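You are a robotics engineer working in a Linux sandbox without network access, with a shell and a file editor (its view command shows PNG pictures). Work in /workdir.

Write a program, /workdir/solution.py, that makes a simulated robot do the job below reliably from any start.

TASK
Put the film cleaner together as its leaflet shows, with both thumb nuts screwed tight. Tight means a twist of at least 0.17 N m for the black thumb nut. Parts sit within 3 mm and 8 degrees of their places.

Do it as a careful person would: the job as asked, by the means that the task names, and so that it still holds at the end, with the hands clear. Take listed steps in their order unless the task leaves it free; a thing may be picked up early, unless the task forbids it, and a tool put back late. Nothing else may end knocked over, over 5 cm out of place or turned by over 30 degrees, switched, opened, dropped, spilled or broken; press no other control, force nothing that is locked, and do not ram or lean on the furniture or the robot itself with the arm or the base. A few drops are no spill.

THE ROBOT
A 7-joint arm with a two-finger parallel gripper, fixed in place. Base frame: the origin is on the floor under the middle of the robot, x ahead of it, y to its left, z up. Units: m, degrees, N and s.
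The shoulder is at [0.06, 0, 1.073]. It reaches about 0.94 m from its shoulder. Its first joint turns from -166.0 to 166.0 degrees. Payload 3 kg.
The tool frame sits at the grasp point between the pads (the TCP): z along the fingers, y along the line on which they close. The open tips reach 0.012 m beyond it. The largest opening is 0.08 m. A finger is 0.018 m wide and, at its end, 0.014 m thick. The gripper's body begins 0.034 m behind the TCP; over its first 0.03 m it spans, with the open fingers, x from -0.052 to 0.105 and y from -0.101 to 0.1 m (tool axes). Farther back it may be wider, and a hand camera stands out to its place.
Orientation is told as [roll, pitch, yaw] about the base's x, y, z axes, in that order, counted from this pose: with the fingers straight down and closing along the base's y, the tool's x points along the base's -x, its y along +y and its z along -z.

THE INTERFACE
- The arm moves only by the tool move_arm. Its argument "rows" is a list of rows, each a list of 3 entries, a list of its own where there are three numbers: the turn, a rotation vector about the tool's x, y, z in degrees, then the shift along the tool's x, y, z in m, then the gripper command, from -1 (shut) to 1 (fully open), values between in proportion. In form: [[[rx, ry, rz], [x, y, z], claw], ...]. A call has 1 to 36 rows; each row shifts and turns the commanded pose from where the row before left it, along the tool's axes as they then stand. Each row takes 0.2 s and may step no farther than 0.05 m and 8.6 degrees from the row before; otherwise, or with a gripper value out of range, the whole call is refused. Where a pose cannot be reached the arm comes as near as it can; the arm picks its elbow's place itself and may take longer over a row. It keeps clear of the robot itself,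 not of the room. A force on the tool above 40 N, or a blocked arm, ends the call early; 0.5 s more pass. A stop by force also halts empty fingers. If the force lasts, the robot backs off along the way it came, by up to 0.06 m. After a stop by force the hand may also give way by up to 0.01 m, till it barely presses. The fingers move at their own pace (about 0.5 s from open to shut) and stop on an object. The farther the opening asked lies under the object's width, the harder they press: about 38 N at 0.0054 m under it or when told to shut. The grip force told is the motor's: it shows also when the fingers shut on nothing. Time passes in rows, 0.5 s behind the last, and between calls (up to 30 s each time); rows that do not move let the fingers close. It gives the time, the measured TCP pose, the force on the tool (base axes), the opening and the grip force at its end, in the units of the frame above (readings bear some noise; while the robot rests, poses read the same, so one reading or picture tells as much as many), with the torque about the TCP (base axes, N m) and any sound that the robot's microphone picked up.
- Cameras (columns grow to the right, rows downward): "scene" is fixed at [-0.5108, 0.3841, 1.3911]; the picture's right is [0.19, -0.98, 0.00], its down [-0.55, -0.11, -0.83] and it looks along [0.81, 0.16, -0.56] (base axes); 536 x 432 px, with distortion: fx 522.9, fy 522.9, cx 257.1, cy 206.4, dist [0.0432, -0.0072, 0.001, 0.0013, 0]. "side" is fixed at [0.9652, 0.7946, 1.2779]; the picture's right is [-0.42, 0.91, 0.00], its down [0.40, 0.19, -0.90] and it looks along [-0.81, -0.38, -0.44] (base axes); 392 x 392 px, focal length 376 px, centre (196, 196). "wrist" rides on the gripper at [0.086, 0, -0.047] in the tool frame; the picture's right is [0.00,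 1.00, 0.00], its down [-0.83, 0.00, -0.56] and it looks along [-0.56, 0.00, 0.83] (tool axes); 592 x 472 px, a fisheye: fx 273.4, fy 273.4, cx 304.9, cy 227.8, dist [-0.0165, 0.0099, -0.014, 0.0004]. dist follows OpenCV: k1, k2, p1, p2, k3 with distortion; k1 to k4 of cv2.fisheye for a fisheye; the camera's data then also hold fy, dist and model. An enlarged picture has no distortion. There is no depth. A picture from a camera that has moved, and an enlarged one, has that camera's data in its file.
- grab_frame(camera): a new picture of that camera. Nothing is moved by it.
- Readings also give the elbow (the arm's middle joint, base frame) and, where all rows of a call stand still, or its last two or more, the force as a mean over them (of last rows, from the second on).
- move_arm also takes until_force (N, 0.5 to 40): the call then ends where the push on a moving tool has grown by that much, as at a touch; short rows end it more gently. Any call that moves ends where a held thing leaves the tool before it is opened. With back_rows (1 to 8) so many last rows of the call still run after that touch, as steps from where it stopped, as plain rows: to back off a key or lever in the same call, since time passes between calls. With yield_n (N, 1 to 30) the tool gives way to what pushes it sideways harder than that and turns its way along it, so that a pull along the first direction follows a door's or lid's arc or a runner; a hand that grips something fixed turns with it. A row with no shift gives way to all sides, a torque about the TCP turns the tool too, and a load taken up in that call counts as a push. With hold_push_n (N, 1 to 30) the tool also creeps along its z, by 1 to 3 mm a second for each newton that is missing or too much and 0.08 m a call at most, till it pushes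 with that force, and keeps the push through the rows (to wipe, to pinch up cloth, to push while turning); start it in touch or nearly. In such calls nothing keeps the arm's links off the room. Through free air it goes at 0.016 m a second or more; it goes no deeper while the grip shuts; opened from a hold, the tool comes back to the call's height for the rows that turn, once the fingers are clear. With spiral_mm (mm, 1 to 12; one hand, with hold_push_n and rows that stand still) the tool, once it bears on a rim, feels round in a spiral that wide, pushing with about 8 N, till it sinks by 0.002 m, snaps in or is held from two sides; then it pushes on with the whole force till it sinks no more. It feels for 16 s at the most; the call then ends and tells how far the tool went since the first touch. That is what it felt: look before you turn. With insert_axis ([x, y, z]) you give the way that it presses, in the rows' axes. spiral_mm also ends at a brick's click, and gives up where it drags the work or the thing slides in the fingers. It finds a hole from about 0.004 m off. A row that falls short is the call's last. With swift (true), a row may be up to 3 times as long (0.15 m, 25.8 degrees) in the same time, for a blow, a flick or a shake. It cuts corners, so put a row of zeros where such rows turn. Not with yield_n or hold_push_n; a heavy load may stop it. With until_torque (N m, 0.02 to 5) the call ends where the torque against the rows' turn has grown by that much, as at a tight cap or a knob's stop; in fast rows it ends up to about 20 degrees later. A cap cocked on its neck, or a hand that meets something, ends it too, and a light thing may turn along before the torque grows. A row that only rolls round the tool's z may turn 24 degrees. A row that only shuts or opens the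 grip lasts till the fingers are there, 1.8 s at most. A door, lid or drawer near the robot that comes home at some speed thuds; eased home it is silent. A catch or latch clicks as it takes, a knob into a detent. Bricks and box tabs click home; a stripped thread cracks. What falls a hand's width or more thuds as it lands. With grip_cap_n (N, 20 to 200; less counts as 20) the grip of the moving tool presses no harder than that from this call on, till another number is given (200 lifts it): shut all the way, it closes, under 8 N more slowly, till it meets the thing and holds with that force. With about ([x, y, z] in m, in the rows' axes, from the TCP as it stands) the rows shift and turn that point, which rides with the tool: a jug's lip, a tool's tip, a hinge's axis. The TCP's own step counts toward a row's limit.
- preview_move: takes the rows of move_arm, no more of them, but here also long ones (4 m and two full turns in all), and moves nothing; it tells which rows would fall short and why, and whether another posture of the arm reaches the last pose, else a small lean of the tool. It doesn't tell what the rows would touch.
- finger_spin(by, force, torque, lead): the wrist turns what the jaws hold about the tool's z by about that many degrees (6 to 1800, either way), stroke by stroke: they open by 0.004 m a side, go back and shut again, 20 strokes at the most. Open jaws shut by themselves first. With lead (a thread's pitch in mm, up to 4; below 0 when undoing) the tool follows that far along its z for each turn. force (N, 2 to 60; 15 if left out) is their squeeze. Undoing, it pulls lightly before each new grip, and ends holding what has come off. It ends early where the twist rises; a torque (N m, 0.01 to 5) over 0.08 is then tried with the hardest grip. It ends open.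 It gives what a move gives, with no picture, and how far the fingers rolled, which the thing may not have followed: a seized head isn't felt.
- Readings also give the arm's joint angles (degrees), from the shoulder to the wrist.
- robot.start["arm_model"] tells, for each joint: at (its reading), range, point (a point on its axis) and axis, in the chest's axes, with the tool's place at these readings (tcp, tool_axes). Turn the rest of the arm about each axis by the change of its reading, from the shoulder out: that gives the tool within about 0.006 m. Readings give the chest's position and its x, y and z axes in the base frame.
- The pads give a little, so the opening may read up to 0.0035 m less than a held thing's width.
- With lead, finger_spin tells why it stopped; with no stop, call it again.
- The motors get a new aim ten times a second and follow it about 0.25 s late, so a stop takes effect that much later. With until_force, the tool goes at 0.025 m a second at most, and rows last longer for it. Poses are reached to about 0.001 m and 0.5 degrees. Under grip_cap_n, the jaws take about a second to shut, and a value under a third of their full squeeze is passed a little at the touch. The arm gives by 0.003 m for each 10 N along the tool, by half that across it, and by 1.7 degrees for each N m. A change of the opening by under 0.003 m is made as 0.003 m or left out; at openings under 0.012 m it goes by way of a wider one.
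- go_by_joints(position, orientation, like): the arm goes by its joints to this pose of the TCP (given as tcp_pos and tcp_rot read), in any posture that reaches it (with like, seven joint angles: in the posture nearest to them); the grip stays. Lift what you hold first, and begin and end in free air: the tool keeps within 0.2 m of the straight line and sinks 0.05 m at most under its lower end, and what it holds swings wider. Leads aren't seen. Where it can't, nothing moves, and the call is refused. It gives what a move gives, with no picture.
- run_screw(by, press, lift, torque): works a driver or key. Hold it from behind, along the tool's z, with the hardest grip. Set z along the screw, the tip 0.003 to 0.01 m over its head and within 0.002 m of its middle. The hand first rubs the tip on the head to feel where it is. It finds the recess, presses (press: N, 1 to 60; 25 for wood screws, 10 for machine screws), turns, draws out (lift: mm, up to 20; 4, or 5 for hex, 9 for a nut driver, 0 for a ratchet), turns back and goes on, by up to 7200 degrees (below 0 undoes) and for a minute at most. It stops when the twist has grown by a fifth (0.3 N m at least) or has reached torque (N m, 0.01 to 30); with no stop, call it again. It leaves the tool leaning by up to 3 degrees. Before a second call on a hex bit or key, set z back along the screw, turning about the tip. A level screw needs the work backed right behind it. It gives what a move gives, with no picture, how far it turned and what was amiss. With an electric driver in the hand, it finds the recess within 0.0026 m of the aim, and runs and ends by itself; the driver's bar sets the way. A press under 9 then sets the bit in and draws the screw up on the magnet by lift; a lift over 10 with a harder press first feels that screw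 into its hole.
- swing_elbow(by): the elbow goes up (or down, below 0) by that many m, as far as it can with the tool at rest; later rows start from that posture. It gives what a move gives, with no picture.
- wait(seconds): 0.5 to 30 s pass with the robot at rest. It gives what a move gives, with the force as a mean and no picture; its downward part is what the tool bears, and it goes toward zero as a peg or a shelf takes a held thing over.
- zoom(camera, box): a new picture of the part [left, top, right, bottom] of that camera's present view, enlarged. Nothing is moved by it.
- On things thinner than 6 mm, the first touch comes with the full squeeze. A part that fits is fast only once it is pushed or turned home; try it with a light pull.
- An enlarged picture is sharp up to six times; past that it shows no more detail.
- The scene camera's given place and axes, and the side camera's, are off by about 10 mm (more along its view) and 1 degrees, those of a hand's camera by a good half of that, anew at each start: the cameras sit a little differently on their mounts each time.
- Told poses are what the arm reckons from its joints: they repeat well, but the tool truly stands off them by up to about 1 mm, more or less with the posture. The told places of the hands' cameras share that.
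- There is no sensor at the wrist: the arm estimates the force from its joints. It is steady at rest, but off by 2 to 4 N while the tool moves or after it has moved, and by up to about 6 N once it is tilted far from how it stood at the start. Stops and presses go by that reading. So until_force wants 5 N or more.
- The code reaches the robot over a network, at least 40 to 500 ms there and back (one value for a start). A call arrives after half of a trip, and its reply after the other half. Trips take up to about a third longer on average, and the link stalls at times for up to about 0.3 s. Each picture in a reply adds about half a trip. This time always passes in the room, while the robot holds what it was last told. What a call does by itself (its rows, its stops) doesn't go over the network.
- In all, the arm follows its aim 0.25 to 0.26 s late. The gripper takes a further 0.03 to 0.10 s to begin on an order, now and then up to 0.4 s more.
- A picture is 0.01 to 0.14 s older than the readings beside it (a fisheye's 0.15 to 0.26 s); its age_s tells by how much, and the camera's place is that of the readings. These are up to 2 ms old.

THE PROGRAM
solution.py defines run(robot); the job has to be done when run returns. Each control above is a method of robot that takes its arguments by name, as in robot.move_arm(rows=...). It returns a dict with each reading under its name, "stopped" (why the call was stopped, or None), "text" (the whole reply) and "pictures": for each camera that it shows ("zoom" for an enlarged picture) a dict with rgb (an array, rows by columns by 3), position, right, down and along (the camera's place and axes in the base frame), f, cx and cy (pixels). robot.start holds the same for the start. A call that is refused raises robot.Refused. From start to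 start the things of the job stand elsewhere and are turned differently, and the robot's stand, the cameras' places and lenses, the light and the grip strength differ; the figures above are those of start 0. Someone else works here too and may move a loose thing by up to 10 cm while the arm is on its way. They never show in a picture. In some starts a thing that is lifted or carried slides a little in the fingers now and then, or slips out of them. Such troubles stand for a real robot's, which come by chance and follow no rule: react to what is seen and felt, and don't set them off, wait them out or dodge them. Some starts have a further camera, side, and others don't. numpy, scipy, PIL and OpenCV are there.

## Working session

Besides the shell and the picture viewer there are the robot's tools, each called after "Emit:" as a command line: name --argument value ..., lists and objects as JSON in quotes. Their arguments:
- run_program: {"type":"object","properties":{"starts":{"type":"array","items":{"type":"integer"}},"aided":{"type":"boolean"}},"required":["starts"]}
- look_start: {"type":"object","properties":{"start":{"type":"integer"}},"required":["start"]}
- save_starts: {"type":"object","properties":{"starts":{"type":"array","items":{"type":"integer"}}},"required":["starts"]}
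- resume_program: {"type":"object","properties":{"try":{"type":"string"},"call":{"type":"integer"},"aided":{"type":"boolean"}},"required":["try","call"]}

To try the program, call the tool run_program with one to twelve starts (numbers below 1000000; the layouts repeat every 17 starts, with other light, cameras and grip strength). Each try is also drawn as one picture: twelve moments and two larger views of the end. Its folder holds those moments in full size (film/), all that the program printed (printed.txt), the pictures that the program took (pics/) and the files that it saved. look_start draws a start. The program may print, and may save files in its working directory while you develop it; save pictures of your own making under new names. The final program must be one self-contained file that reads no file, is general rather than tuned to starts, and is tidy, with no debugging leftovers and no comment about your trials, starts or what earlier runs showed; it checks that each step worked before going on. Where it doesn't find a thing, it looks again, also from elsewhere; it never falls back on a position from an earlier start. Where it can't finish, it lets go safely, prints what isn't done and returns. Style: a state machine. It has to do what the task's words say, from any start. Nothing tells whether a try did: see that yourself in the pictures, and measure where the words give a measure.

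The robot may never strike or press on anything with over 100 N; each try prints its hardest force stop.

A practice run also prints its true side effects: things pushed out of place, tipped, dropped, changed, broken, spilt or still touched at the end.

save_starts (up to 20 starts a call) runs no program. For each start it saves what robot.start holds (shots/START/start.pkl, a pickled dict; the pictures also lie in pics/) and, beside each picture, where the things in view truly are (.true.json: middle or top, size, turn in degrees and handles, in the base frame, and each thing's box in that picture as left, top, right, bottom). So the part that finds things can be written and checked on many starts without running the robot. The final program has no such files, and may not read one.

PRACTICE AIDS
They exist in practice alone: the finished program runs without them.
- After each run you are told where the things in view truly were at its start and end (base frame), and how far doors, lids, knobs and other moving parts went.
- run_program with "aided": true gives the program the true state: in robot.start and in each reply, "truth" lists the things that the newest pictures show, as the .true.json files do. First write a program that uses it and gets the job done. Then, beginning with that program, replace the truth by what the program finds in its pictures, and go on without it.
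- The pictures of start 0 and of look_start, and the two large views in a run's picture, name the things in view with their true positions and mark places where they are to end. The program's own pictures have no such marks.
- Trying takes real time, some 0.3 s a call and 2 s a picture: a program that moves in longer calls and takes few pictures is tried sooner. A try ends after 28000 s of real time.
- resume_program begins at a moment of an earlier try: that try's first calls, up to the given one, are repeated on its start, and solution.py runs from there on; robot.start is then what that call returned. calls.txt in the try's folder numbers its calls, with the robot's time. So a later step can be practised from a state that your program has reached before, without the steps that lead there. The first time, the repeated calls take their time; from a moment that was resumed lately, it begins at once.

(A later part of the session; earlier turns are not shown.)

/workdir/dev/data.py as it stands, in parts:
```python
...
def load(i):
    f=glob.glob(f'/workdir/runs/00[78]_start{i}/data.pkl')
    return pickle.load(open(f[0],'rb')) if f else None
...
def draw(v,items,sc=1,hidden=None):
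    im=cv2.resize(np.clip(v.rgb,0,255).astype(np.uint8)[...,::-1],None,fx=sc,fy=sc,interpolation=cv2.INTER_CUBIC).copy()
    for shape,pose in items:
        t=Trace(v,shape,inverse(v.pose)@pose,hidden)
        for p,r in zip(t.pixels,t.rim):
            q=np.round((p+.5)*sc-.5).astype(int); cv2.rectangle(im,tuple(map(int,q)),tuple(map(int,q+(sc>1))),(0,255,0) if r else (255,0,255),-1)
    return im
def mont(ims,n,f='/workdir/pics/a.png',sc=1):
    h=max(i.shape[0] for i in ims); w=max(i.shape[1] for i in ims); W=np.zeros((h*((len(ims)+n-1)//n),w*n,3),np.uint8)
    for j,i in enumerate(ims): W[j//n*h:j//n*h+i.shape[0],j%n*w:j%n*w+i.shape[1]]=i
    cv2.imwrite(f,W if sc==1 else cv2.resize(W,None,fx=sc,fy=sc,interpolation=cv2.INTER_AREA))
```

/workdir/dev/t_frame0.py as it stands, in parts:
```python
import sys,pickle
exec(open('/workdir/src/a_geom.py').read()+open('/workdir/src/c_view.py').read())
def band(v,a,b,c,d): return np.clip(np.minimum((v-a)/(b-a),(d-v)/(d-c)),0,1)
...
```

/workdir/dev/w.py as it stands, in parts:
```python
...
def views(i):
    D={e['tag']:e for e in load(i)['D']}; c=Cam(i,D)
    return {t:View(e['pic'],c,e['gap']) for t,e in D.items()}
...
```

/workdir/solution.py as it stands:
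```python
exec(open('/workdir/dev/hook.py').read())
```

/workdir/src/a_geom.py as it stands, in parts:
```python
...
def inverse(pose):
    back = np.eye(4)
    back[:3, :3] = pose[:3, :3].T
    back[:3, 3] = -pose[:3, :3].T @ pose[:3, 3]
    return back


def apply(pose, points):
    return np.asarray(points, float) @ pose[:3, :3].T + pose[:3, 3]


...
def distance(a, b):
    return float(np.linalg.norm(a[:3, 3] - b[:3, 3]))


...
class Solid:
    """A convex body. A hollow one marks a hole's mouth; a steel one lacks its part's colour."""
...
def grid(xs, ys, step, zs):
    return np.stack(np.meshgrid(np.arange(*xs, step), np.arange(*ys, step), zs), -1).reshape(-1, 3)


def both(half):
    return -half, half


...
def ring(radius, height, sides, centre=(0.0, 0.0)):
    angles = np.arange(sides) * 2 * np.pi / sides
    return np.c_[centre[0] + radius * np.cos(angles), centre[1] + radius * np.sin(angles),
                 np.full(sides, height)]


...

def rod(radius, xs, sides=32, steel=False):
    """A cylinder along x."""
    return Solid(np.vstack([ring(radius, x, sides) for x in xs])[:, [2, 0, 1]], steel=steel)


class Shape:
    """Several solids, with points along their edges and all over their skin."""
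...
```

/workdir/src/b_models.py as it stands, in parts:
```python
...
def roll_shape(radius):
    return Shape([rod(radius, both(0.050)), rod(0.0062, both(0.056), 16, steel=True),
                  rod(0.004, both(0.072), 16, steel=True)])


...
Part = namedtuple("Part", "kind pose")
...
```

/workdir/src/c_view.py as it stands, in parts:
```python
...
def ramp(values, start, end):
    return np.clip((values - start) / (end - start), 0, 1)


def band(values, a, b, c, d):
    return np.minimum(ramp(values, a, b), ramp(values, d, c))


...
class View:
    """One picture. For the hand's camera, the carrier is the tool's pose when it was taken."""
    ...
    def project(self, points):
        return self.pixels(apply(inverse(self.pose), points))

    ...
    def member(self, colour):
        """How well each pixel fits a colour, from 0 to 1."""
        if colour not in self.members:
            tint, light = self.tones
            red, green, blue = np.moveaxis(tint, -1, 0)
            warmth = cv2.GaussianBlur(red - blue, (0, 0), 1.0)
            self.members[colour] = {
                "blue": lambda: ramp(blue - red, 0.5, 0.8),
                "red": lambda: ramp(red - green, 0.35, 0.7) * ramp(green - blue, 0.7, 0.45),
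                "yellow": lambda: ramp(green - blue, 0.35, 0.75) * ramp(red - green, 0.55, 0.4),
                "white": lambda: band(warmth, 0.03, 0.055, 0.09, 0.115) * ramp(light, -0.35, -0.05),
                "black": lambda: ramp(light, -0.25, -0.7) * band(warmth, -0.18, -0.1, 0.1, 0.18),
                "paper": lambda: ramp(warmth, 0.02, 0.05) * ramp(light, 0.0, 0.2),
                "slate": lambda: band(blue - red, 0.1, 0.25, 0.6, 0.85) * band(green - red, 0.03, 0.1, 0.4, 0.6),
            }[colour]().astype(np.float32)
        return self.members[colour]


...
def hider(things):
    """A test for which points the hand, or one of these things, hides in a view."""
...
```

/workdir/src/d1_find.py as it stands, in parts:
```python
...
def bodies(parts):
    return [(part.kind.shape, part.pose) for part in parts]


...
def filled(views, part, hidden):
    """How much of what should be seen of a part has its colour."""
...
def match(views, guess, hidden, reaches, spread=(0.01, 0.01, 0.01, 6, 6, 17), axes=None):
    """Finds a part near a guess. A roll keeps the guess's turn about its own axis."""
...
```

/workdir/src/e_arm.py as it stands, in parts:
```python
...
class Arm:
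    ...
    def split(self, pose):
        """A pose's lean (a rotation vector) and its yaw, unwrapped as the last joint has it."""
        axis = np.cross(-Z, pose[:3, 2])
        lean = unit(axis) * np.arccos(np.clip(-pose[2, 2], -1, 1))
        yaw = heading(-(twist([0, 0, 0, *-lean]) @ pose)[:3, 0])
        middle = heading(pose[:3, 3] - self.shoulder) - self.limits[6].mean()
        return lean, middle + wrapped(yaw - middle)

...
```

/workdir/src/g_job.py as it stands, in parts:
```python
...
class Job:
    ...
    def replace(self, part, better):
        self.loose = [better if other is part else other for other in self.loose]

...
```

```bash
cd /workdir; cat src/f_plan.py; cat dev/hook.py
```

```text
# ---------------------------------------------------------------- planning

# The hold is the tool's pose in the part's frame; the gap is the opening to come and go with.
Grasp = namedtuple("Grasp", "cost hold width gap")
# Where a held part is let go, and from how far above it is lowered.
Placing = namedtuple("Placing", "cost pose entry")
# A part to pick up, either to seat it or to lay it elsewhere.
Task = namedtuple("Task", "cost part grasp seats")

STEEPEST = 60
FIRST_LOOK, LAST_LOOK = 0.10, 0.045
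RELEASE_PLAY = 0.008


def raised(pose, height):
    return shift(z=height) @ pose


def backed(tool, length):
    return tool @ shift(z=-length)


def planned_hand(gap):
    return hand_shape(round(gap, 3), 0.002)


def rank_of(part):
    return max(part.kind.rests, key=lambda rest: rest.pose[2, :3] @ part.pose[2, :3]).rank


@functools.cache
def drafts(kind):
    """Every hold on a kind of part that is worth trying, with its width and its cost."""
    pitches = np.arange(-180, 180, 6 if kind not in SMALL else 3)
    swings = np.array([turn(Y, pitch) @ shift(z=-PAD_MIDDLE) for pitch in pitches])
    holds = []
    for pinch, sign in itertools.product(kind.pinches, (1, -1)):
        base = shift(*pinch.spot)
        forward = unit(np.cross(X if abs(pinch.axis[2]) > 0.9 else np.cross(pinch.axis, Z), -pinch.axis))
        base[:3, :3] = np.c_[np.cross(sign * pinch.axis, forward), sign * pinch.axis, forward]
        holds.append(base @ swings)
    widths, costs = np.repeat([(round(pinch.width, 3), pinch.cost) for pinch in kind.pinches], 2 * len(pitches), axis=0).T
    return np.vstack(holds), widths, costs + 0.3 * np.tile(pitches % 90 != 0, 2 * len(kind.pinches))


def lowest(ups, holds, widths):
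    """How far the hand reaches down from a part's middle, given the way up in the part's axes."""
    in_tool = np.einsum("nij,ni->nj", holds[:, :3, :3], ups)
    lows = np.sum(ups * holds[:, :3, 3], axis=1)
    for width in np.unique(widths):
        lows[widths == width] += (in_tool[widths == width] @ planned_hand(width + 0.005).hull.T).min(axis=1)
    return lows


def seatable(kind, holds):
    """Which holds are fit to seat a part with: the camera must see it, and the fingers have room."""
    across, closing, forward, spot = np.moveaxis(holds[:, :3], 2, 0)
    if kind is NUT:
        return (forward[:, 2] < -0.997) & (np.hypot(*spot[:, :2].T) < 0.004)
    if kind is BLOCK:
        return (np.abs(closing[:, 1]) > 0.99) & (forward[:, 2] < -0.45)
    in_sight = (spot[:, 0] + 0.092 * across[:, 0]) * np.sign(across[:, 0]) > kind.shape.solids[0].corners[:, 0].max()
    return in_sight & (np.abs(forward[:, 0]) < 0.6 if kind in ROLLS else (forward[:, 2] < -0.7) & (np.abs(closing[:, 1]) > 0.98))


def layings(kind, holds, widths, worst_rank):
    """For each hold, the cost of laying the part on the bench, and the way up in the part's axes."""
    costs, ups = np.full(len(holds), np.inf), np.zeros((len(holds), 3))
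    axes = holds[:, :3, 1] if kind in SMALL else np.tile(X, (len(holds), 1))
    for rest in kind.rests:
        if rest.slack is None or rest.rank > worst_rank:
            continue
        for swing in np.unique(np.linspace(-1, 1, 9) * rest.slack):
            up = Rotation.from_rotvec(np.radians(swing) * axes).apply(rest.pose[2, :3])
            tilt = np.degrees(np.arccos(np.clip(-np.sum(up * holds[:, :3, 2], axis=1), -1, 1)))
            cost = 3 * rest.rank + 0.01 * tilt + 0.05 * abs(swing) * (kind not in ROLLS)
            better = np.flatnonzero((cost < costs) & (tilt <= STEEPEST))
            ground = (up[better] @ kind.shape.hull.T).min(axis=1)
            better = better[lowest(up[better], holds[better], widths[better]) > ground + 0.001]
            costs[better], ups[better] = cost[better], up[better]
    return costs, ups


class Space:
    """The things on the bench, and the ways for the hand among them."""

    def __init__(self, arm, frame, things):
        self.arm, self.frame, self.top = arm, frame, frame[2, 3]
        self.points = np.vstack([apply(pose, shape.skin) for shape, pose in things])

    def room(self, shape, pose, most=0.012):
        """The distance between a shape and the nearest thing, up to a limit."""
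        local = apply(inverse(pose), self.points)
        for axis in range(3):
            local = local[(local[:, axis] > shape.low[axis] - most)
                          & (local[:, axis] < shape.high[axis] + most)]
        return float(shape.depth(local).min(initial=most)) if len(local) else most

    def height(self, shape, pose):
        return float(apply(pose, shape.hull)[:, 2].min() - self.top)

    def floating(self, part):
        """How far a part is from just touching what is under it."""
        return abs(min(self.height(part.kind.shape, part.pose), self.room(part.kind.shape, part.pose)))

    def hand_room(self, tool, gap, most=0.012):
        hand = planned_hand(gap)
        _, _, low = (extent := apply(inverse(self.frame) @ tool, hand.hull)).min(axis=0)
        return -1.0 if low < 0.001 or extent[:, 0].max() > CRATES_X else self.room(hand, tool, most)

    def within_reach(self, tool):
        """Whether the arm gets there with its wrist and forearm clear of everything."""
        joints = self.arm.forearm(tool) if slant(-tool[:3, 2]) <= STEEPEST + 1 else None
        if joints is None:
            return False
        wrist, elbow = joints
        along = np.clip((self.points - wrist) @ unit(elbow - wrist), 0, None)
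        apart = np.linalg.norm(self.points - wrist - np.outer(along, unit(elbow - wrist)), axis=1)
        x, _, z = apply(inverse(self.frame), wrist)
        return apart.min() > 0.095 and z > 0.075 and x < CRATES_X - 0.06

    def lookout(self, eye, target, mount):
        """A pose of the tool that has the camera at or near the eye, facing the target."""
        for pull in np.arange(0.0, 0.13, 0.03):
            spot = eye + pull * unit((self.arm.comfortable(eye) - eye))
            options = []
            for yaw in range(0, 360, 30):
                tool = downward(np.zeros(3), yaw)
                along, wanted = (tool @ mount)[:3, 2], unit(target - spot)
                off = np.degrees(np.arccos(np.clip(along @ wanted, -1, 1)))
                for tilt in {max(0.0, off - 10), max(0.0, off - 22)}:
                    pose = turn(unit(np.cross(along, wanted)), tilt) @ tool
                    pose[:3, 3] = spot - pose[:3, :3] @ mount[:3, 3]
                    swing = abs(self.arm.split(pose)[1] - self.arm.split(self.arm.aim)[1])
                    if tilt < 35:
                        options.append((off - 0.5 * tilt + 0.08 * swing, pose))
            for _, pose in sorted(options, key=lambda option: option[0]):
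                if not self.arm.beyond(pose) and self.hand_room(pose, 0.08, 0.03) >= 0.03 and self.within_reach(pose):
                    return pose
        return None

    def grasps(self, part, surcharge=0.0, failed=()):
        """The grasps that the hand can get to, roughly the best first."""
        holds, widths, costs = drafts(part.kind)
        up = part.pose[2, :3]
        tilts = np.degrees(np.arccos(np.clip(-holds[:, :3, 2] @ up, -1, 1)))
        costs = costs + 0.02 * tilts
        for tool in failed:
            hold = inverse(part.pose) @ tool
            alike = np.sum(holds[:, :3, :3] * hold[:3, :3], axis=(1, 2)) > 2.95
            costs = costs + 2 * (alike & (np.linalg.norm(holds[:, :3, 3] - hold[:3, 3], axis=1) < 0.013))
        order = np.argsort(costs + surcharge, kind="stable")
        order = order[np.isfinite((costs + surcharge)[order]) & (tilts[order] <= STEEPEST)]
        lows = lowest(np.tile(up, (len(order), 1)), holds[order], widths[order])
        for index in order[lows + part.pose[2, 3] - self.top > 0.001]:
            grasp = self.grasp(part, holds[index], widths[index], costs[index])
            if grasp is not None:
                yield grasp

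    def grasp(self, part, hold, width, cost=0.0, need=0.0012):
        """This hold with the best opening for it, if the way in and the way up are clear."""
        tool = part.pose @ hold
        if self.arm.beyond(tool) or self.hand_room(tool, width + 0.005) < need:
            return None
        best = None
        for play, penalty in ((0.016, 0.0), (0.009, 0.3), (0.005, 0.9)):
            room = 1.0
            for back in (0.0, 0.012, 0.025, LAST_LOOK, 0.07, FIRST_LOOK):
                room = min(room, self.hand_room(backed(tool, back), width + play))
                if room < need:
                    break
            else:
                total = cost + penalty + 200 * max(0.0, 0.006 - room)
                if best is None or total < best.cost:
                    best = Grasp(total, hold, width, width + play)
                if room >= 0.006:
                    break
        if best is None or not all(self.within_reach(pose) for pose in (tool, backed(tool, FIRST_LOOK), raised(tool, 0.04))):
            return None
        lifts = (self.hand_room(raised(tool, up), width) for up in np.arange(0.01, 0.16, 0.012))
        return best if all(room > need for room in lifts) else None

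    def seating(self, step, hold, width, near=None):
        """The best way to bring a held part down to its place, keeping near a pose of the tool."""
        kind, gap = step.kind, width + RELEASE_PLAY
        if not seatable(kind, hold[None])[0]:
            return None
        entry = UPRIGHT_TOP + 0.014 - step.pose[2, 3] if kind in ROLLS else 0.024
        best = None
        for symmetry in kind.symmetries:
            seat = self.frame @ step.pose @ symmetry
            tool = seat @ hold
            cost = 0.012 * slant(-tool[:3, 2]) + 0.004 * abs(self.arm.off_centre(tool)) * (1 if kind is NUT else 0.3)
            cost += 0.0 if near is None else 0.05 * angle_between(near, tool)
            if slant(-tool[:3, 2]) > (40 if kind in ROLLS else STEEPEST) or best is not None and cost >= best.cost:
                continue
            drop, least = entry + 0.03, 1.0
            while drop > 0:
                room = self.hand_room(raised(tool, drop), gap, 0.02)
                lower = max(0.0, drop - max(room, 0.003))
                if self.hand_room(raised(tool, lower), gap) < (0.0025 if kind in ROLLS else 0.0003):
                    break
                drop, least = lower, min(least, room)
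            cost += 50 * drop + 100 * max(0.0, 0.005 - least)
            if drop > (max(0.0, entry - 0.024) if kind in ROLLS else 0.003) or best is not None and cost >= best.cost:
                continue
            down = raised(tool, drop)
            leaving = (self.hand_room(backed(down, back), gap) for back in np.arange(0.01, 0.07, 0.01))
            if all(room > 0.0003 for room in leaving) and self.within_reach(down) and self.within_reach(raised(tool, entry)):
                best = Placing(cost, raised(seat, drop), entry - drop)
        return best

    @functools.cache
    def free_spots(self, kind):
        """Bare places on the bench, the handiest first."""
        spots = [(x, y) for x in np.arange(-0.15, 0.37, 0.03) for y in (-0.13, -0.10, 0.11, 0.14)]
        spots.sort(key=lambda spot: np.hypot(spot[0] + 0.03, 2 * (spot[1] + 0.13)))
        size = np.abs(kind.shape.corners[:, :2]).max(axis=0) + (0.035 if kind in SMALL else np.array([0.012, 0.025]))
        patch = Shape([box(both(size[0]), both(size[1]), (-0.001, 0.2), drawn=False)])
        places = (upright([*spot, 0.0], yaw) for spot in spots for yaw in (90, 270, 0, 180, 45, 135, 225, 315))
        places = (self.frame @ place for place in places if apply(place, patch.corners)[:, 1].min() > BENCH_FRONT - 0.002)
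        return list(itertools.islice((place for place in places if self.room(patch, place) > 0), 64))

    def setting_down(self, kind, hold, width, worst_rank):
        """A way to lay a held part on a bare place, as near to the right way up as may be."""
        (cost,), (up,) = layings(kind, hold[None], np.array([round(width, 3)]), worst_rank)
        if not np.isfinite(cost):
            return None
        lying = turn(unit(np.cross(up, Z)), slant(up))
        lying = raised(lying, -apply(lying, kind.shape.corners)[:, 2].min())
        for spot in self.free_spots(kind):
            tool = spot @ lying @ hold
            path = [raised(tool, height) for height in (0.0, 0.02, 0.05, 0.09)] + [backed(tool, 0.06)]
            if all(self.room(planned_hand(width + 0.012), pose) > 0.006 for pose in path) \
                    and self.within_reach(tool) and self.within_reach(path[2]):
                return Placing(cost, spot @ lying, 0.02)
        return None

    def task(self, part, step, failed):
        """The best way to take a part to its seat, if a step is given, or else to a bare place."""
        kind, (holds, widths, _) = part.kind, drafts(part.kind)

        def cheapest(surcharge, placing, seats):
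            grasps = itertools.islice(self.grasps(part, surcharge, failed), 60)
            pairs = ((grasp, placing(grasp)) for grasp in grasps)
            tasks = (Task(grasp.cost + placed.cost + 4 * (not seats), part, grasp, seats) for grasp, placed in pairs if placed)
            return min(itertools.islice(tasks, 6), key=lambda task: task.cost, default=None)

        direct = step and cheapest(np.where(seatable(kind, holds), 0, np.inf),
                                   lambda grasp: self.seating(step, grasp.hold, grasp.width), True)
        if direct and direct.cost < 5:
            return direct
        aside = cheapest(layings(kind, holds, widths, rank_of(part))[0],
                         lambda grasp: self.setting_down(kind, grasp.hold, grasp.width, rank_of(part)), False)
        return min(filter(None, (direct, aside)), key=lambda task: task.cost, default=None)

    def climb(self, pose, level):
        """Waypoints up to a level: straight up as far as the arm can, then towards easier reach."""
        heights = np.linspace(max(0.0, level - pose[2, 3]), 0.0, 7)
        straight = next((raised(pose, height) for height in heights if self.arm.forearm(raised(pose, height))), pose)
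        top = raised(pose, heights[0])
        for _ in range(8):
            if self.arm.forearm(top):
                break
            top = shift(*0.02 * unit(self.arm.comfortable(top[:3, 3]) - top[:3, 3])) @ top
        return [straight, top]

    def route(self, start, end, gap, load=None):
        """Waypoints that rise from start, cross over everything as low as may be, and sink to end."""
        def apart(a, b):
            return distance(a, b) + 0.002 * angle_between(a, b)

        def lack(pose):
            slack = min(0.012, 0.3 * apart(pose, start), 0.3 * apart(pose, end))
            moving = [(planned_hand(gap), pose)] + ([(load.kind.shape, pose @ load.pose)] if load else [])
            return max(max(slack - self.room(*body), 3 * slack - self.height(*body)) for body in moving)

        routes = []
        for level in self.top + np.array([0.07, 0.11, 0.15, 0.19, 0.22, 0.25, 0.29, 0.33]):
            stops = self.climb(start, level) + self.climb(end, level)[::-1]
            poses = [pose for a, b in itertools.pairwise(stops) for pose in self.arm.between(a, b, 0.012)]
            worst = max(map(lack, poses))
            if worst <= 0 and all(self.within_reach(pose) for pose in poses[3:-1:4]):
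                return stops + [end]
            routes.append((max(worst, 0), stops + [end]))
        return min(routes, key=lambda route: route[0])[1]
# development wrapper: logs states, fits and truth; exec'd by solution.py
import glob,pickle,time,os,json
for _f in sorted(glob.glob('/workdir/src/*.py')): exec(compile(open(_f).read(),_f,'exec'))
np.set_printoptions(precision=1,suppress=True,linewidth=200,floatmode='fixed')
NAME={'white adhesive roll':WHITE_ROLL,'blue tacky roll':BLUE_ROLL,'red pressure block':BLOCK,'yellow bridge':BRIDGE,'black thumb nut':NUT}
LOG=open('log.txt','w'); JOB=None; SNAP=[]
def log(*a): print(f'[{Spy.n:3d} {Spy.t:5.0f}]',*a,file=LOG,flush=True)
class Spy:
    n=0; t=0; truth=None
    def __init__(s,r): s._r=r; s.start=r.start; s.Refused=r.Refused
    def __getattr__(s,name):
        def call(**k):
            r=getattr(s._r,name)(**k); Spy.n+=1; Spy.t=r.get('t',Spy.t)
            if r.get('truth'): Spy.truth=r['truth']
            for p in (r.get('pictures') or {}).values(): p['n']=Spy.n
            if r.get('stopped') or r.get('sound') or name=='finger_spin': log('   >',name,{a:b for a,b in k.items() if a!='rows'},r.get('stopped'),r.get('sound'),r.get('fingers rolled',''),'F',r.get('wrist_force'),'gap',r.get('finger_gap'),'tcp',B(np.array(r['tcp_pos'])) if 'tcp_pos' in r else '')
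            return r
        return call
def B(p): return apply(inverse(JOB.frame),p)*1000 if JOB.frame is not None else p
def P(T):
    T=inverse(JOB.frame)@T; return f'{T[:3,3]*1000} yaw {heading(T[:3,0]):.1f} xz {90-slant(T[:3,0]):.1f} tilt {slant(T[:3,2]):.1f}'
def T(T_):
    T_=inverse(JOB.frame)@T_; return f'{T_[:3,3]*1000} z{T_[:3,2]*100} cam {heading(T_[:3,0]):.0f}'
def H(h): return f'{h[:3,3]*1000} rot {np.degrees(Rotation.from_matrix(h[:3,:3]).as_rotvec())}'
def tr(part):
    c=[t for t in Spy.truth or [] if NAME.get(t['name']) is part.kind]
    if not c: return ''
    t=min(c,key=lambda t:np.linalg.norm(np.array(t['centre'])-part.pose[:3,3]))
    return f"ERR {JOB.frame[:3,:3].T@(part.pose[:3,3]-t['centre'])*1000} dyaw {wrapped(heading(part.pose[:3,0])-t['yaw'],30 if part.kind is NUT else 180):.1f} ttilt {t['tilt']}"
_vi=View.__init__
def _v(s,picture,*a,**k): _vi(s,picture,*a,**k); s.n=picture.get('n',0)
View.__init__=_v
def snap(tag,views,parts,**k):
    SNAP.append(dict(tag=tag,n=Spy.n,views=[(v.n,v.gap) for v in views],parts=[(KINDS.index(p.kind),p.pose) for p in parts],frame=JOB.frame,leaflet=JOB.leaflet,
        mount=JOB.camera.mount,told=JOB.camera.told_mount,tint=JOB.camera.bench_tint,seated=len(JOB.seated),loose=[(KINDS.index(p.kind),p.pose) for p in JOB.loose],truth=Spy.truth,**k))
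    pickle.dump(SNAP,open('snap.pkl','wb'))
def wrap(owner,name,after):
    f=owner[name] if isinstance(owner,dict) else getattr(owner,name)
    def g(*a,**k):
        t0=time.process_time(); r=f(*a,**k); after(r,time.process_time()-t0,*a,**k); return r
    owner.__setitem__(name,g) if isinstance(owner,dict) else setattr(owner,name,g)
G=globals(); LAST=[]
wrap(G,'match',lambda r,dt,views,guess,*a,**k:(LAST.append((r,views,guess)),LAST.__delitem__(slice(0,-40))))
wrap(G,'spot_frame',lambda r,dt,*a:log(f'  spot {r[0]:.2f}',r[1][:2,3]*1000,round(heading(r[1][:3,0])),f'{dt:.1f}s'))
wrap(G,'find_leaflet',lambda r,dt,*a:log(f'  leaflet {r[1]:.2f}',P(r[0]),f'{dt:.1f}s'))
def _fp(r,dt,views,*a):
    log(f'  found {len(r)} in {len(views)} views {dt:.1f}s:',' | '.join(f'{p.kind.colour} {B(p.pose[:3,3]).round().astype(int)}' for p in r)); snap('survey',views,r)
wrap(G,'find_parts',_fp)
def _fl(r,dt,views,part,*a): log(f'  lie {r.score:.2f} rank {rank_of(r.part)}',P(r.part.pose),tr(r.part),f'{dt:.1f}s'); snap('lie',views,[r.part],guess=part.pose)
wrap(G,'find_lie',_fl)
wrap(Camera,'calibrate',lambda r,dt,s,*a:log(f'  calib {r[1]:.2f}',r[0][:3,3]*1000,f'{heading(r[0][:3,0]):.2f} mount',H(inverse(s.told_mount)@s.mount),'shoulder',apply(inverse(r[0]),s.arm.shoulder)*1000,f'{dt:.1f}s'))
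def _al(r,dt,views,shape,guess,*a,**k):
    if shape is FRAME: log(f'  frame {r[1]:.2f}',H(inverse(guess)@r[0]))
wrap(G,'align',_al)
_sh=Job.see_held
def _see(s,*a):
    b=s.held.pose; LAST.clear()
    try: return _sh(s,*a)
    finally:
        if LAST:
            p=Part(s.held.kind,s.arm.pose@s.held.pose); snap('held',LAST[0][1],[p],guess=s.arm.pose@b,tool=s.arm.pose)
            log(f'  held {LAST[0][0].score:.2f}/{max(l[0].score for l in LAST):.2f} n{len(LAST)} moved',(s.held.pose-b)[:3,3]*1000,'rot',b[:3,:3]@rotation_between(b,s.held.pose),'gap',s.arm.gap,tr(p))
Job.see_held=_see
def _os(r,dt,s,views,step,before): log(f'  seat {step.kind.colour} {r[0].score:.2f} off',r[1]*1000,f'askew {r[2]:.1f}',tr(r[0].part)); snap('seat',views,[r[0].part])
wrap(Job,'off_seat',_os)
wrap(Job,'lower',lambda r,dt,s,goal,f:log(f'  lowered, {r*1000:.1f} above; err',s.frame[:3,:3].T@(s.arm.pose-goal)[:3,3]*1000,rotation_between(goal,s.arm.pose),'F',s.frame[:3,:3].T@s.arm.force,T(goal)))
def state(name):
    f=getattr(Job,name)
    def g(s):
        log(name.upper(),len(s.seated)); t0=time.process_time(); LAST.clear()
        try: r=f(s)
        except Exception as e: log('  !!',repr(e)); raise
        finally:
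            if name=='approach' and LAST:
                for l in LAST: log(f'  near {l[0].score:.2f} moved',s.frame[:3,:3].T@(l[0].part.pose-l[2].pose)[:3,3]*1000,f'{angle_between(l[0].part.pose,l[2].pose):.1f}',tr(l[0].part))
                snap('near',LAST[-1][1],[LAST[-1][0].part],guess=LAST[-1][2].pose)
        if name=='plan' and r is State.APPROACH:
            t=s.task; log(f'  task {t.part.kind.colour} seats={t.seats} cost {t.cost:.1f} play {(t.grasp.gap-t.grasp.width)*1000:.0f} w {t.grasp.width*1000:.0f} hold',t.grasp.hold[:3,3]*1000,'tool',T(t.part.pose@t.grasp.hold),f'{time.process_time()-t0:.1f}s')
        return r
    setattr(Job,name,g)
for _s in State:
    if _s is not State.END: state(_s.name.lower())
def run(robot):
    global JOB
    JOB=Job(Spy(robot)); JOB.run(); log('END cpu',round(time.process_time()))
```

View /workdir/runs/015_start1/pics/071_zoom.png

```text
The path /workdir/runs/015_start1/pics/071_zoom.png does not exist. Please provide a valid path.
```

```bash
cd /workdir; ls runs/015_start1/pics | head -70 | tr '\n' ' '; sed -n 60,75p runs/015_start1/calls.txt | cut -c1-200; cat dev/w.py | head -60; cat dev/data.py | head -60
```

```text
000_scene.json 000_scene.png 000_side.json 000_side.png 000_wrist.json 000_wrist.png 001_scene.json 001_scene.png 002_wrist.json 002_wrist.png 003_side.json 003_side.png 007_wrist.json 007_wrist.png 009_wrist.json 009_wrist.png 012_wrist.json 012_wrist.png 013_zoom.json 013_zoom.png 015_wrist.json 015_wrist.png 016_zoom.json 016_zoom.png 019_wrist.json 019_wrist.png 020_zoom.json 020_zoom.png 022_zoom.json 022_zoom.png 027_wrist.json 027_wrist.png 029_wrist.json 029_wrist.png 032_wrist.json 032_wrist.png 034_wrist.json 034_wrist.png 038_zoom.json 038_zoom.png 040_zoom.json 040_zoom.png 045_zoom.json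 045_zoom.png 049_zoom.json 049_zoom.png 062_zoom.json 062_zoom.png 065_zoom.json 065_zoom.png 068_wrist.json 068_wrist.png 071_wrist.json 071_wrist.png 073_wrist.json 073_wrist.png 076_wrist.json 076_wrist.png 080_zoom.json 080_zoom.png 082_zoom.json 082_zoom.png 087_zoom.json 087_zoom.png 094_wrist.json 094_wrist.png 097_wrist.json 097_wrist.png 099_wrist.json 099_wrist.png 60 100.5 s grab_frame
61 103.1 s move_arm
62 103.3 s grab_frame
63 119.8 s move_arm
64 123.3 s move_arm
65 123.5 s zoom
66 125.1 s move_arm
67 125.3 s zoom
68 128.1 s move_arm
69 129.2 s move_arm
70 130.1 s move_arm
71 130.3 s zoom
72 132.2 s move_arm
73 134.0 s move_arm
74 136.1 s move_arm
75 137.4 s move_arm
# offline world: stored surveys with the new View/Camera
exec(open('/workdir/dev/data.py').read())
import json
TM,CAL,SEG=pickle.load(open('/workdir/dev/cal3.pkl','rb'))
NAME={'white adhesive roll':WHITE_ROLL,'blue tacky roll':BLUE_ROLL,'red pressure block':BLOCK,'yellow bridge':BRIDGE,'black thumb nut':NUT}
def truth(i):
    T={}
    for f in glob.glob(f'/workdir/shots/{i}/pics/*.true.json'):
        for t in json.load(open(f))['things']: T[(t['name'],tuple(t['centre']))]=t
    for e in load(i)['D']:
        for t in e['truth'] or []: T[(t['name'],tuple(t['centre']))]=t
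    return list(T.values())
def world(i):
    F=CAL[i][1]; parts=[]; leaf=None
    for t in truth(i):
        if t['name'] in NAME: parts.append(Part(NAME[t['name']],upright(t['centre'],t['yaw'])))
        if t['name']=='film cleaner leaflet': leaf=upright(t['centre'],t['yaw'])@shift(0,-.0965,-.133)
    return F,parts,leaf
class Cam:
    def __init__(s,i,D):
        s.told_mount=TM; s.mount=CAL[i][0].copy(); F=CAL[i][1]
        s.bench=apply(F,corners(np.arange(-.18,.40,.005),np.arange(-.2,.2,.005),[0.]))
        v=View(D['s0']['pic'],s,.08); uv=v.project(s.bench); L=np.log(v.lookup(v.rgb,uv[v.covers(uv)])+8)
        s.bench_tint=np.median(L-L.mean(1,keepdims=True),0)
def views(i):
    D={e['tag']:e for e in load(i)['D']}; c=Cam(i,D)
    return {t:View(e['pic'],c,e['gap']) for t,e in D.items()}
def colourmap(v):
    im=np.zeros(v.rgb.shape,np.float32)
    for c,k in dict(blue=(255,80,0),red=(0,0,255),yellow=(0,220,255),white=(255,255,255),black=(0,200,0)).items(): im+=v.member(c)[...,None]*k
    return np.clip(im,0,255).astype(np.uint8)
def desc(F,T):
    T=inverse(F)@T; return f'p={(T[:3,3]*1000).round()} z={T[:3,2].round(2)} cam={T[:3,0].round(2)}'
import pickle,glob,sys,time
for _f in sorted(glob.glob('/workdir/src/*.py')): exec(compile(open(_f).read(),_f,'exec'))
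np.set_printoptions(precision=4,suppress=True,linewidth=170)
def load(i):
    f=glob.glob(f'/workdir/runs/00[78]_start{i}/data.pkl')
    return pickle.load(open(f[0],'rb')) if f else None
def campose(p):
    T=np.eye(4); T[:3]=np.c_[p['right'],p['down'],p['along'],p['position']]; T[:3,:3]=Rotation.from_matrix(T[:3,:3]).as_matrix(); return T
def toolpose(r):
    T=shift(*r['tcp_pos']); T[:3,:3]=Rotation.from_euler('xyz',r['tcp_rot'],degrees=True).as_matrix(); return T@FINGERS_DOWN
def draw(v,items,sc=1,hidden=None):
    im=cv2.resize(np.clip(v.rgb,0,255).astype(np.uint8)[...,::-1],None,fx=sc,fy=sc,interpolation=cv2.INTER_CUBIC).copy()
    for shape,pose in items:
        t=Trace(v,shape,inverse(v.pose)@pose,hidden)
        for p,r in zip(t.pixels,t.rim):
            q=np.round((p+.5)*sc-.5).astype(int); cv2.rectangle(im,tuple(map(int,q)),tuple(map(int,q+(sc>1))),(0,255,0) if r else (255,0,255),-1)
    return im
def mont(ims,n,f='/workdir/pics/a.png',sc=1):
    h=max(i.shape[0] for i in ims); w=max(i.shape[1] for i in ims); W=np.zeros((h*((len(ims)+n-1)//n),w*n,3),np.uint8)
    for j,i in enumerate(ims): W[j//n*h:j//n*h+i.shape[0],j%n*w:j%n*w+i.shape[1]]=i
    cv2.imwrite(f,W if sc==1 else cv2.resize(W,None,fx=sc,fy=sc,interpolation=cv2.INTER_AREA))
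```

```bash
cd /workdir; cat runs/015_start1/pics/087_zoom.json; df -h . | tail -1; cat > dev/r.py <<'EOF'
# offline access to a run: snaps with their views
exec(open('/workdir/dev/data.py').read())
import json,os
np.set_printoptions(precision=1,suppress=True,linewidth=200,floatmode='fixed')
NAME={'white adhesive roll':WHITE_ROLL,'blue tacky roll':BLUE_ROLL,'red pressure block':BLOCK,'yellow bridge':BRIDGE,'black thumb nut':NUT}
class Run:
    def __init__(s,name):
        s.dir=sorted(glob.glob(f'/workdir/runs/{name}*'))[0] if not name.startswith('/') else name
        s.snaps=pickle.load(open(s.dir+'/snap.pkl','rb'))
        calls=[l.split() for l in open(s.dir+'/calls.txt')]
        ns=[int(c[0]) for c in calls if c[0].isdigit() and len(c)>3 and c[3] in('zoom','grab_frame')]
        fs=[f for f in sorted(glob.glob(s.dir+'/pics/*.png'),key=lambda f:int(os.path.basename(f).split('_')[0])) if not os.path.basename(f).startswith('000')]
        s.files=dict(zip(ns,fs))
    def pic(s,n):
        f=s.files[n]; p=json.load(open(f[:-4]+'.json')); p['rgb']=cv2.imread(f)[...,::-1].copy(); return p
    def snap(s,n,tag=None):
        e=[e for e in s.snaps if e['n']==n and tag in(None,e['tag'])][0]; return Snap(s,e)
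    def all(s,tag): return (Snap(s,e) for e in s.snaps if e['tag']==tag)
class Snap:
    def __init__(s,run,e):
        s.__dict__.update(e); s.run=run; s.told_mount=e['told']; s.bench_tint=e['tint']
        s.bench=apply(s.frame,grid((-0.18,0.40),(-0.20,0.20),0.005,[0.0]))
        s.views=[View(run.pic(n),s,g) for n,g in e['views']]
        s.parts=[Part(KINDS[k],p) for k,p in e['parts']]; s.loose=[Part(KINDS[k],p) for k,p in e['loose']]
        s.seated=[Part(st.kind,s.frame@st.pose) for st in STEPS[:e['seated']]]
    def fixtures(s): return [(sh,s.frame) for sh in (FRAME,FITTINGS,NEIGHBOURS)]+[(LEAFLET,s.leaflet)]
    def hidden(s,near=None): return hider(s.fixtures()+bodies(s.seated+[p for p in s.loose if near is None or distance(p.pose,near)>.014]))
def colourmap(v):
    im=np.zeros(v.rgb.shape,np.float32)
    for c,k in dict(blue=(255,80,0),red=(0,0,255),yellow=(0,220,255),white=(255,255,255),black=(0,200,0)).items(): im+=v.member(c)[...,None]*k
    return np.clip(im,0,255).astype(np.uint8)
EOF
cat > /tmp/a.py <<'EOF'
exec(open('/workdir/dev/r.py').read())
R=Run('015'); ims=[]
for n in (38,71,113):
    s=R.snap(n); v=s.views[0]
    ims+=[draw(v,[(s.parts[0].kind.shape,s.guess)],1,s.hidden()),colourmap(v)]
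    print(v.size, filled([v],Part(s.parts[0].kind,s.guess),s.hidden()))
mont(ims,2,sc=.7)
EOF
python3 /tmp/a.py
```

```text
{"position": [0.6666, 0.2968, 0.7995], "right": [0.0211, -0.9997, -0.0055], "down": [-0.82, -0.0205, 0.572], "along": [-0.572, -0.0076, -0.8202], "f": 300.7, "cx": 280.0, "cy": 153.9, "age_s": 0.221}/dev/vda        252G  2.1G   80G   3% /
[592 592] 0.6548838
[592 592] 0.3180899
[592 592] 0.52530944
```

View /workdir/pics/a.png

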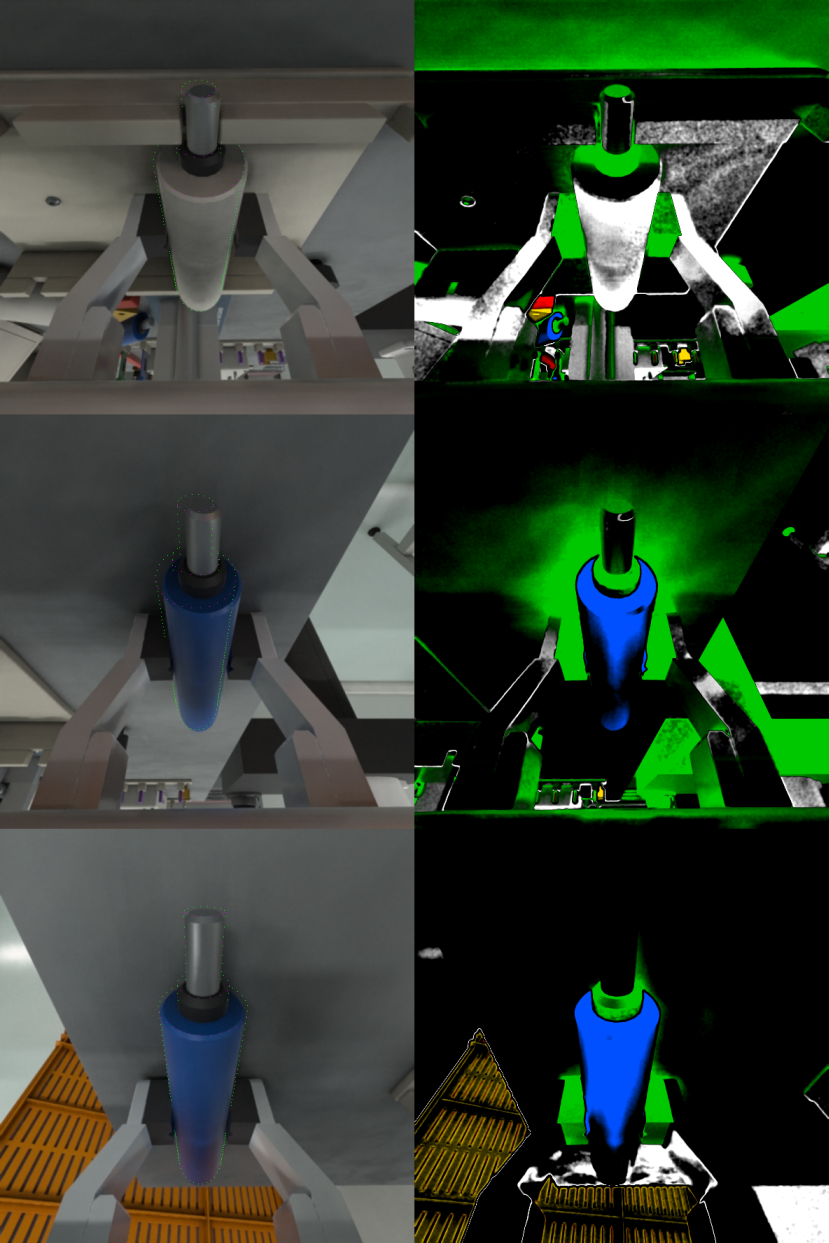

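```bash
cd /workdir; cat > /tmp/a.py <<'EOF'
exec(open('/workdir/dev/r.py').read())
R=Run('015'); ims=[]
for n in (41,71,113):
    s=R.snap(n); v=s.views[0]
    im=draw(v,[(s.parts[0].kind.shape,s.parts[0].pose)],2,s.hidden())
    c=v.project(s.guess[:3,3]); x=int(c[0]*2)
    ims+=[im[150:1100,x-200:x+200]]
    t,l=v.tones
    if n>50:
      for y in range(260,500,40): print((t[y,int(c[0])-70:int(c[0])+70:7,2]-t[y,int(c[0])-70:int(c[0])+70:7,0])*10)
mont(ims,3,sc=1)
EOF
python3 /tmp/a.py
```

```text
[ 0.2  0.5  0.3  0.8 10.4 12.6 12.3 12.1 12.8  9.1  3.3  2.6  2.4  4.9 10.7 12.5 12.0 12.1 10.3  3.9]
[-0.4 -0.4 -0.5 -0.3  2.8  4.7  5.9  6.5  7.4  9.0  9.6 10.0  9.9  9.5  9.1  8.6  7.9  6.2  2.5 -0.4]
[-1.0 -0.6 -0.5 -0.5 -0.7  4.4  3.8  4.5  4.8  6.1  7.8  8.4  7.9  6.8  6.1  5.5  4.6  9.3 -0.3 -0.7]
[ 0.5  0.1 -0.1  0.1 -0.0  0.0  1.9  2.2  3.5  4.9  5.9  6.4  5.6  4.9  3.9  3.2  0.3  0.1  0.2  0.1]
[ 0.1  0.0  0.0 -0.0  0.0  0.0  0.0  3.5  4.3  4.6  4.8  5.4  6.0  6.1  5.2  0.0  0.0  0.1  0.1  0.1]
[ 0.1  0.1 -0.1  0.0  0.0  0.0 -0.0  0.0  0.0  0.0 -0.0 -0.0 -0.1 -0.0 -0.1  0.0 -0.0 -0.1 -0.1 -0.1]
[ 0.5  0.4 10.0 12.2 12.7 12.3  1.7  1.1  1.1  1.1  1.0  0.9  1.3  1.2  1.0  1.6 12.1 12.1 11.9  6.1]
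[ 0.4  0.5  0.6  6.8  8.8 10.4 10.8 11.0  8.0  7.4  8.5 10.7 11.7 11.4 11.5  9.8  8.7  7.4  5.1  0.3]
[ 0.3  0.4  0.3  2.4  6.4  8.7 10.1 10.6 10.9 11.2 10.9 10.3 10.0  9.6  8.9  7.7  6.1  4.0  0.2 -0.1]
[-0.2  0.2  0.0  0.1  6.3  8.6  9.7  9.6  9.8 10.2 10.2 10.1  9.2  8.0  6.8  5.5  3.8 -0.2 -0.2 -0.1]
[-0.2 -0.1 -0.2 -0.4  7.0  4.7  4.5  5.7  6.9  8.4  9.0  8.1  6.4  4.7  3.4  2.2  3.0 -0.4 -0.5 -0.3]
[ 0.3  0.1 -0.2 -0.4 -0.3 -0.3  0.8  1.4  2.8  4.8  5.4  3.9  1.8  0.2  0.6 -0.5 -0.6 -0.7 -0.7 -0.7]
```

View /workdir/pics/a.png

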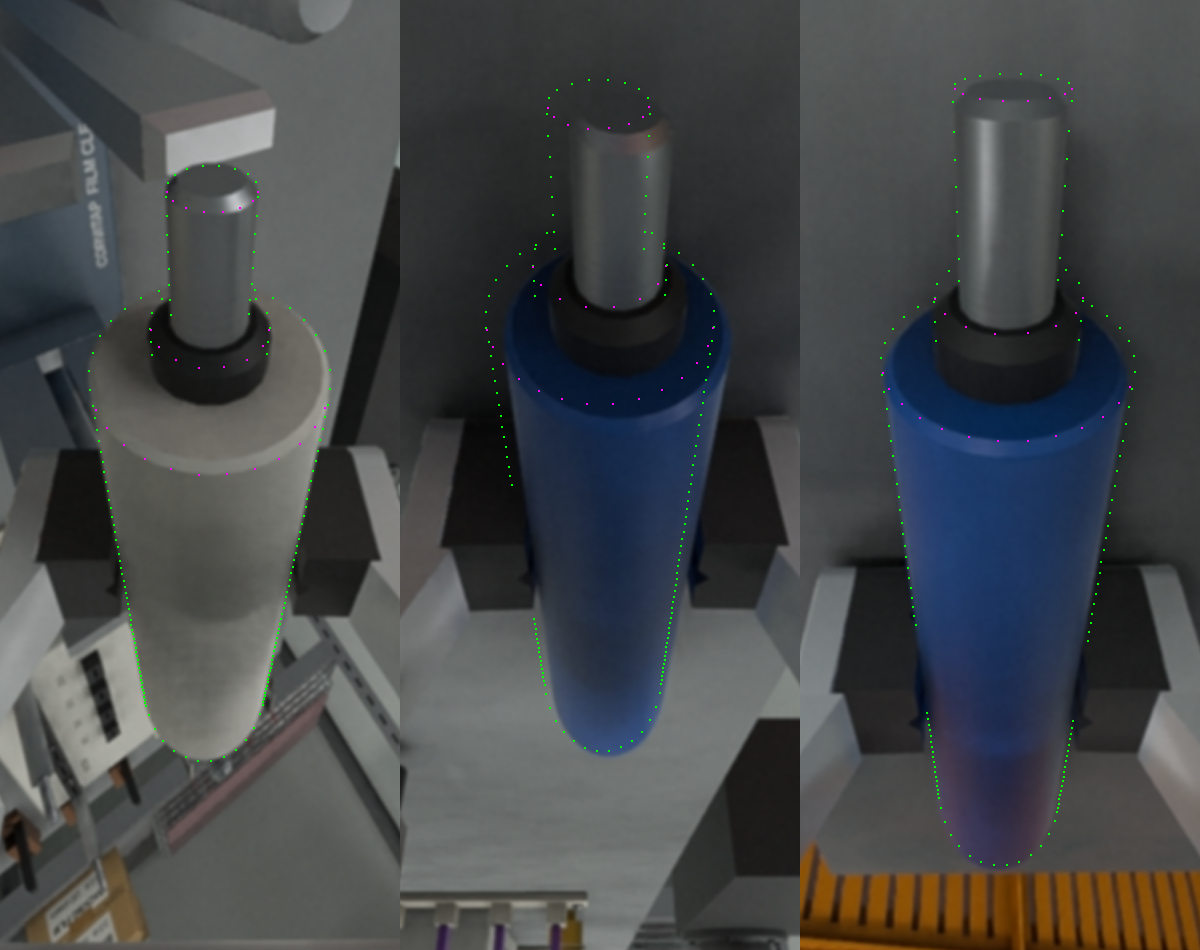

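```bash
cd /workdir; python3 - <<'EOF'
import re
def sub(f,a,b,c=1):
    s=open(f).read(); assert s.count(a)>=1,(f,a); open(f,'w').write(s.replace(a,b) if c==0 else s.replace(a,b,c))
sub('src/a_geom.py','''def rod(radius, xs, sides=32, steel=False):
    """A cylinder along x."""
    return Solid(np.vstack([ring(radius, x, sides) for x in xs])[:, [2, 0, 1]], steel=steel)''',
'''def rod(profile, sides, steel=False):
    """A round body about x from (radius, x) pairs."""
    return Solid(np.vstack([ring(r, x, sides) for r, x in profile])[:, [2, 0, 1]], steel=steel)''')
sub('src/b_models.py','''    return Shape([rod(radius, both(0.050)), rod(0.0062, both(0.056), 16, steel=True),
                  rod(0.004, both(0.072), 16, steel=True)])''',
'''    solids = [rod([(r, end * x) for r, x in ((radius, 0.0492), (radius - 0.0008, 0.050)) for end in (-1, 1)], 28)]
    for end in (-1, 1):
        collar, shaft = ((0.006, 0.050), (0.006, 0.0548), (0.0048, 0.056)), ((0.004, 0.056), (0.004, 0.0712), (0.0032, 0.072))
        solids += [rod([(r, end * x) for r, x in profile], 14, steel=True) for profile in (collar, shaft)]
    return Shape(solids)''')
sub('src/c_view.py','''        """How well each pixel fits a colour, from 0 to 1."""
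        if colour not in self.members:
            tint, light = self.tones
            red, green, blue = np.moveaxis(tint, -1, 0)
            warmth = cv2.GaussianBlur(red - blue, (0, 0), 1.0)
            self.members[colour] = {
                "blue": lambda: ramp(blue - red, 0.5, 0.8),
                "red": lambda: ramp(red - green, 0.35, 0.7) * ramp(green - blue, 0.7, 0.45),
                "yellow": lambda: ramp(green - blue, 0.35, 0.75) * ramp(red - green, 0.55, 0.4),
                "white": lambda: band(warmth, 0.03, 0.055, 0.09, 0.115) * ramp(light, -0.35, -0.05),
''','''        """How well each pixel fits a colour, from 0 to 1. Close-ups allow for shade and sheen."""
        if colour not in self.members:
            tint, light = self.tones
            red, green, blue = np.moveaxis(tint, -1, 0)
            warmth = cv2.GaussianBlur(red - blue, (0, 0), 1.0)
            ease = float(self.lens is None)
            self.members[colour] = {
                "blue": lambda: ramp(blue - red + 0.3 * ease, 0.5 - 0.1 * ease, 0.8),
                "red": lambda: ramp(red - green + 0.2 * ease, 0.35, 0.7) * ramp(green - blue, 0.7, 0.45),
                "yellow": lambda: ramp(green - blue + 0.2 * ease, 0.35, 0.75) * ramp(red - green, 0.55, 0.4),
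                "white": lambda: band(warmth, *[0.03, 0.055, 0.09, 0.115] + ease * np.array([-0.015, -0.01, 0.015, 0.05]))
                * ramp(light + 0.3 * ease, -0.35, -0.05),
''')
EOF
cat > dev/ed.py <<'EOF'
def sub(f,a,b,c=1):
    f='/workdir/src/'+f if '/' not in f else f
    s=open(f).read(); assert s.count(a)>=1,(f,a); assert c==0 or s.count(a)==1,('multiple',f,a); open(f,'w').write(s.replace(a,b))
EOF
cat > /tmp/a.py <<'EOF'
exec(open('/workdir/dev/r.py').read())
R=Run('015'); ims=[]
for s in list(R.all('held'))[:7]:
    v=s.views[0]; k=s.parts[0].kind; t0=time.time()
    f=match([v],Part(k,s.guess),s.hidden(),(0.003,0.002,0.001,0.001,0.0007),(0.001,0.001,0.001,1.5,1.5,1.5),s.tool)
    h=inverse(s.tool)@f.part.pose
    print(s.n,f'{f.score:.2f} fill {filled([v],f.part,s.hidden()):.2f}',h[:3,3]*1000,h[:3,0]*57.3,(inverse(s.tool)@s.guess)[:3,3]*1000,f'{time.time()-t0:.2f}')
    im=draw(v,[(k.shape,f.part.pose)],2,s.hidden())
    c=v.project(s.guess[:3,3]); x=int(c[0]*2)
    ims+=[im[100:1050,x-170:x+170]]
mont(ims[1:6],5,sc=1)
for tag in ('near','seat'):
  for s in list(R.all(tag))[:4]:
    k=s.parts[0].kind; hid=s.hidden(s.parts[0].pose)
    f=match(s.views,s.parts[0],hid,(0.002,0.001,0.001,0.0007)); print(tag,k.name,f'{f.score:.2f} fill {filled(s.views,f.part,hid):.2f}')
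EOF
python3 /tmp/a.py
```

```text
38 0.68 fill 0.84 [-11.7   0.8   2.2] [57.3  0.1 -0.3] [-11.6   0.0   2.7] 0.08
41 0.68 fill 0.93 [-11.8   1.4   2.7] [57.3  0.1 -0.2] [-11.4   0.7   2.5] 0.05
71 0.58 fill 0.82 [-12.7   1.2   2.2] [57.3  0.5 -0.5] [-11.8  -0.0   3.0] 0.06
92 0.33 fill 0.67 [-12.4   0.0   3.5] [-57.3  -0.3   0.0] [-11.7   0.0   3.5] 0.05
113 0.43 fill 0.78 [-0.0 -0.2  3.4] [-57.3  -0.1  -0.4] [1.1 0.0 3.4] 0.05
134 0.68 fill 0.92 [11.0  1.3  3.7] [57.3  0.3  0.8] [11.2  0.0  3.2] 0.05
155 0.72 fill 0.92 [-13.2   1.3   2.0] [56.0  0.3 12.0] [-12.5   0.0   1.9] 0.04
near white roll 0.63 fill 0.96
near blue roll 0.88 fill 0.99
near blue roll 0.86 fill 0.98
near blue roll 0.87 fill 0.99
seat white roll 0.71 fill 0.99
seat blue roll 0.00 fill 0.10
```

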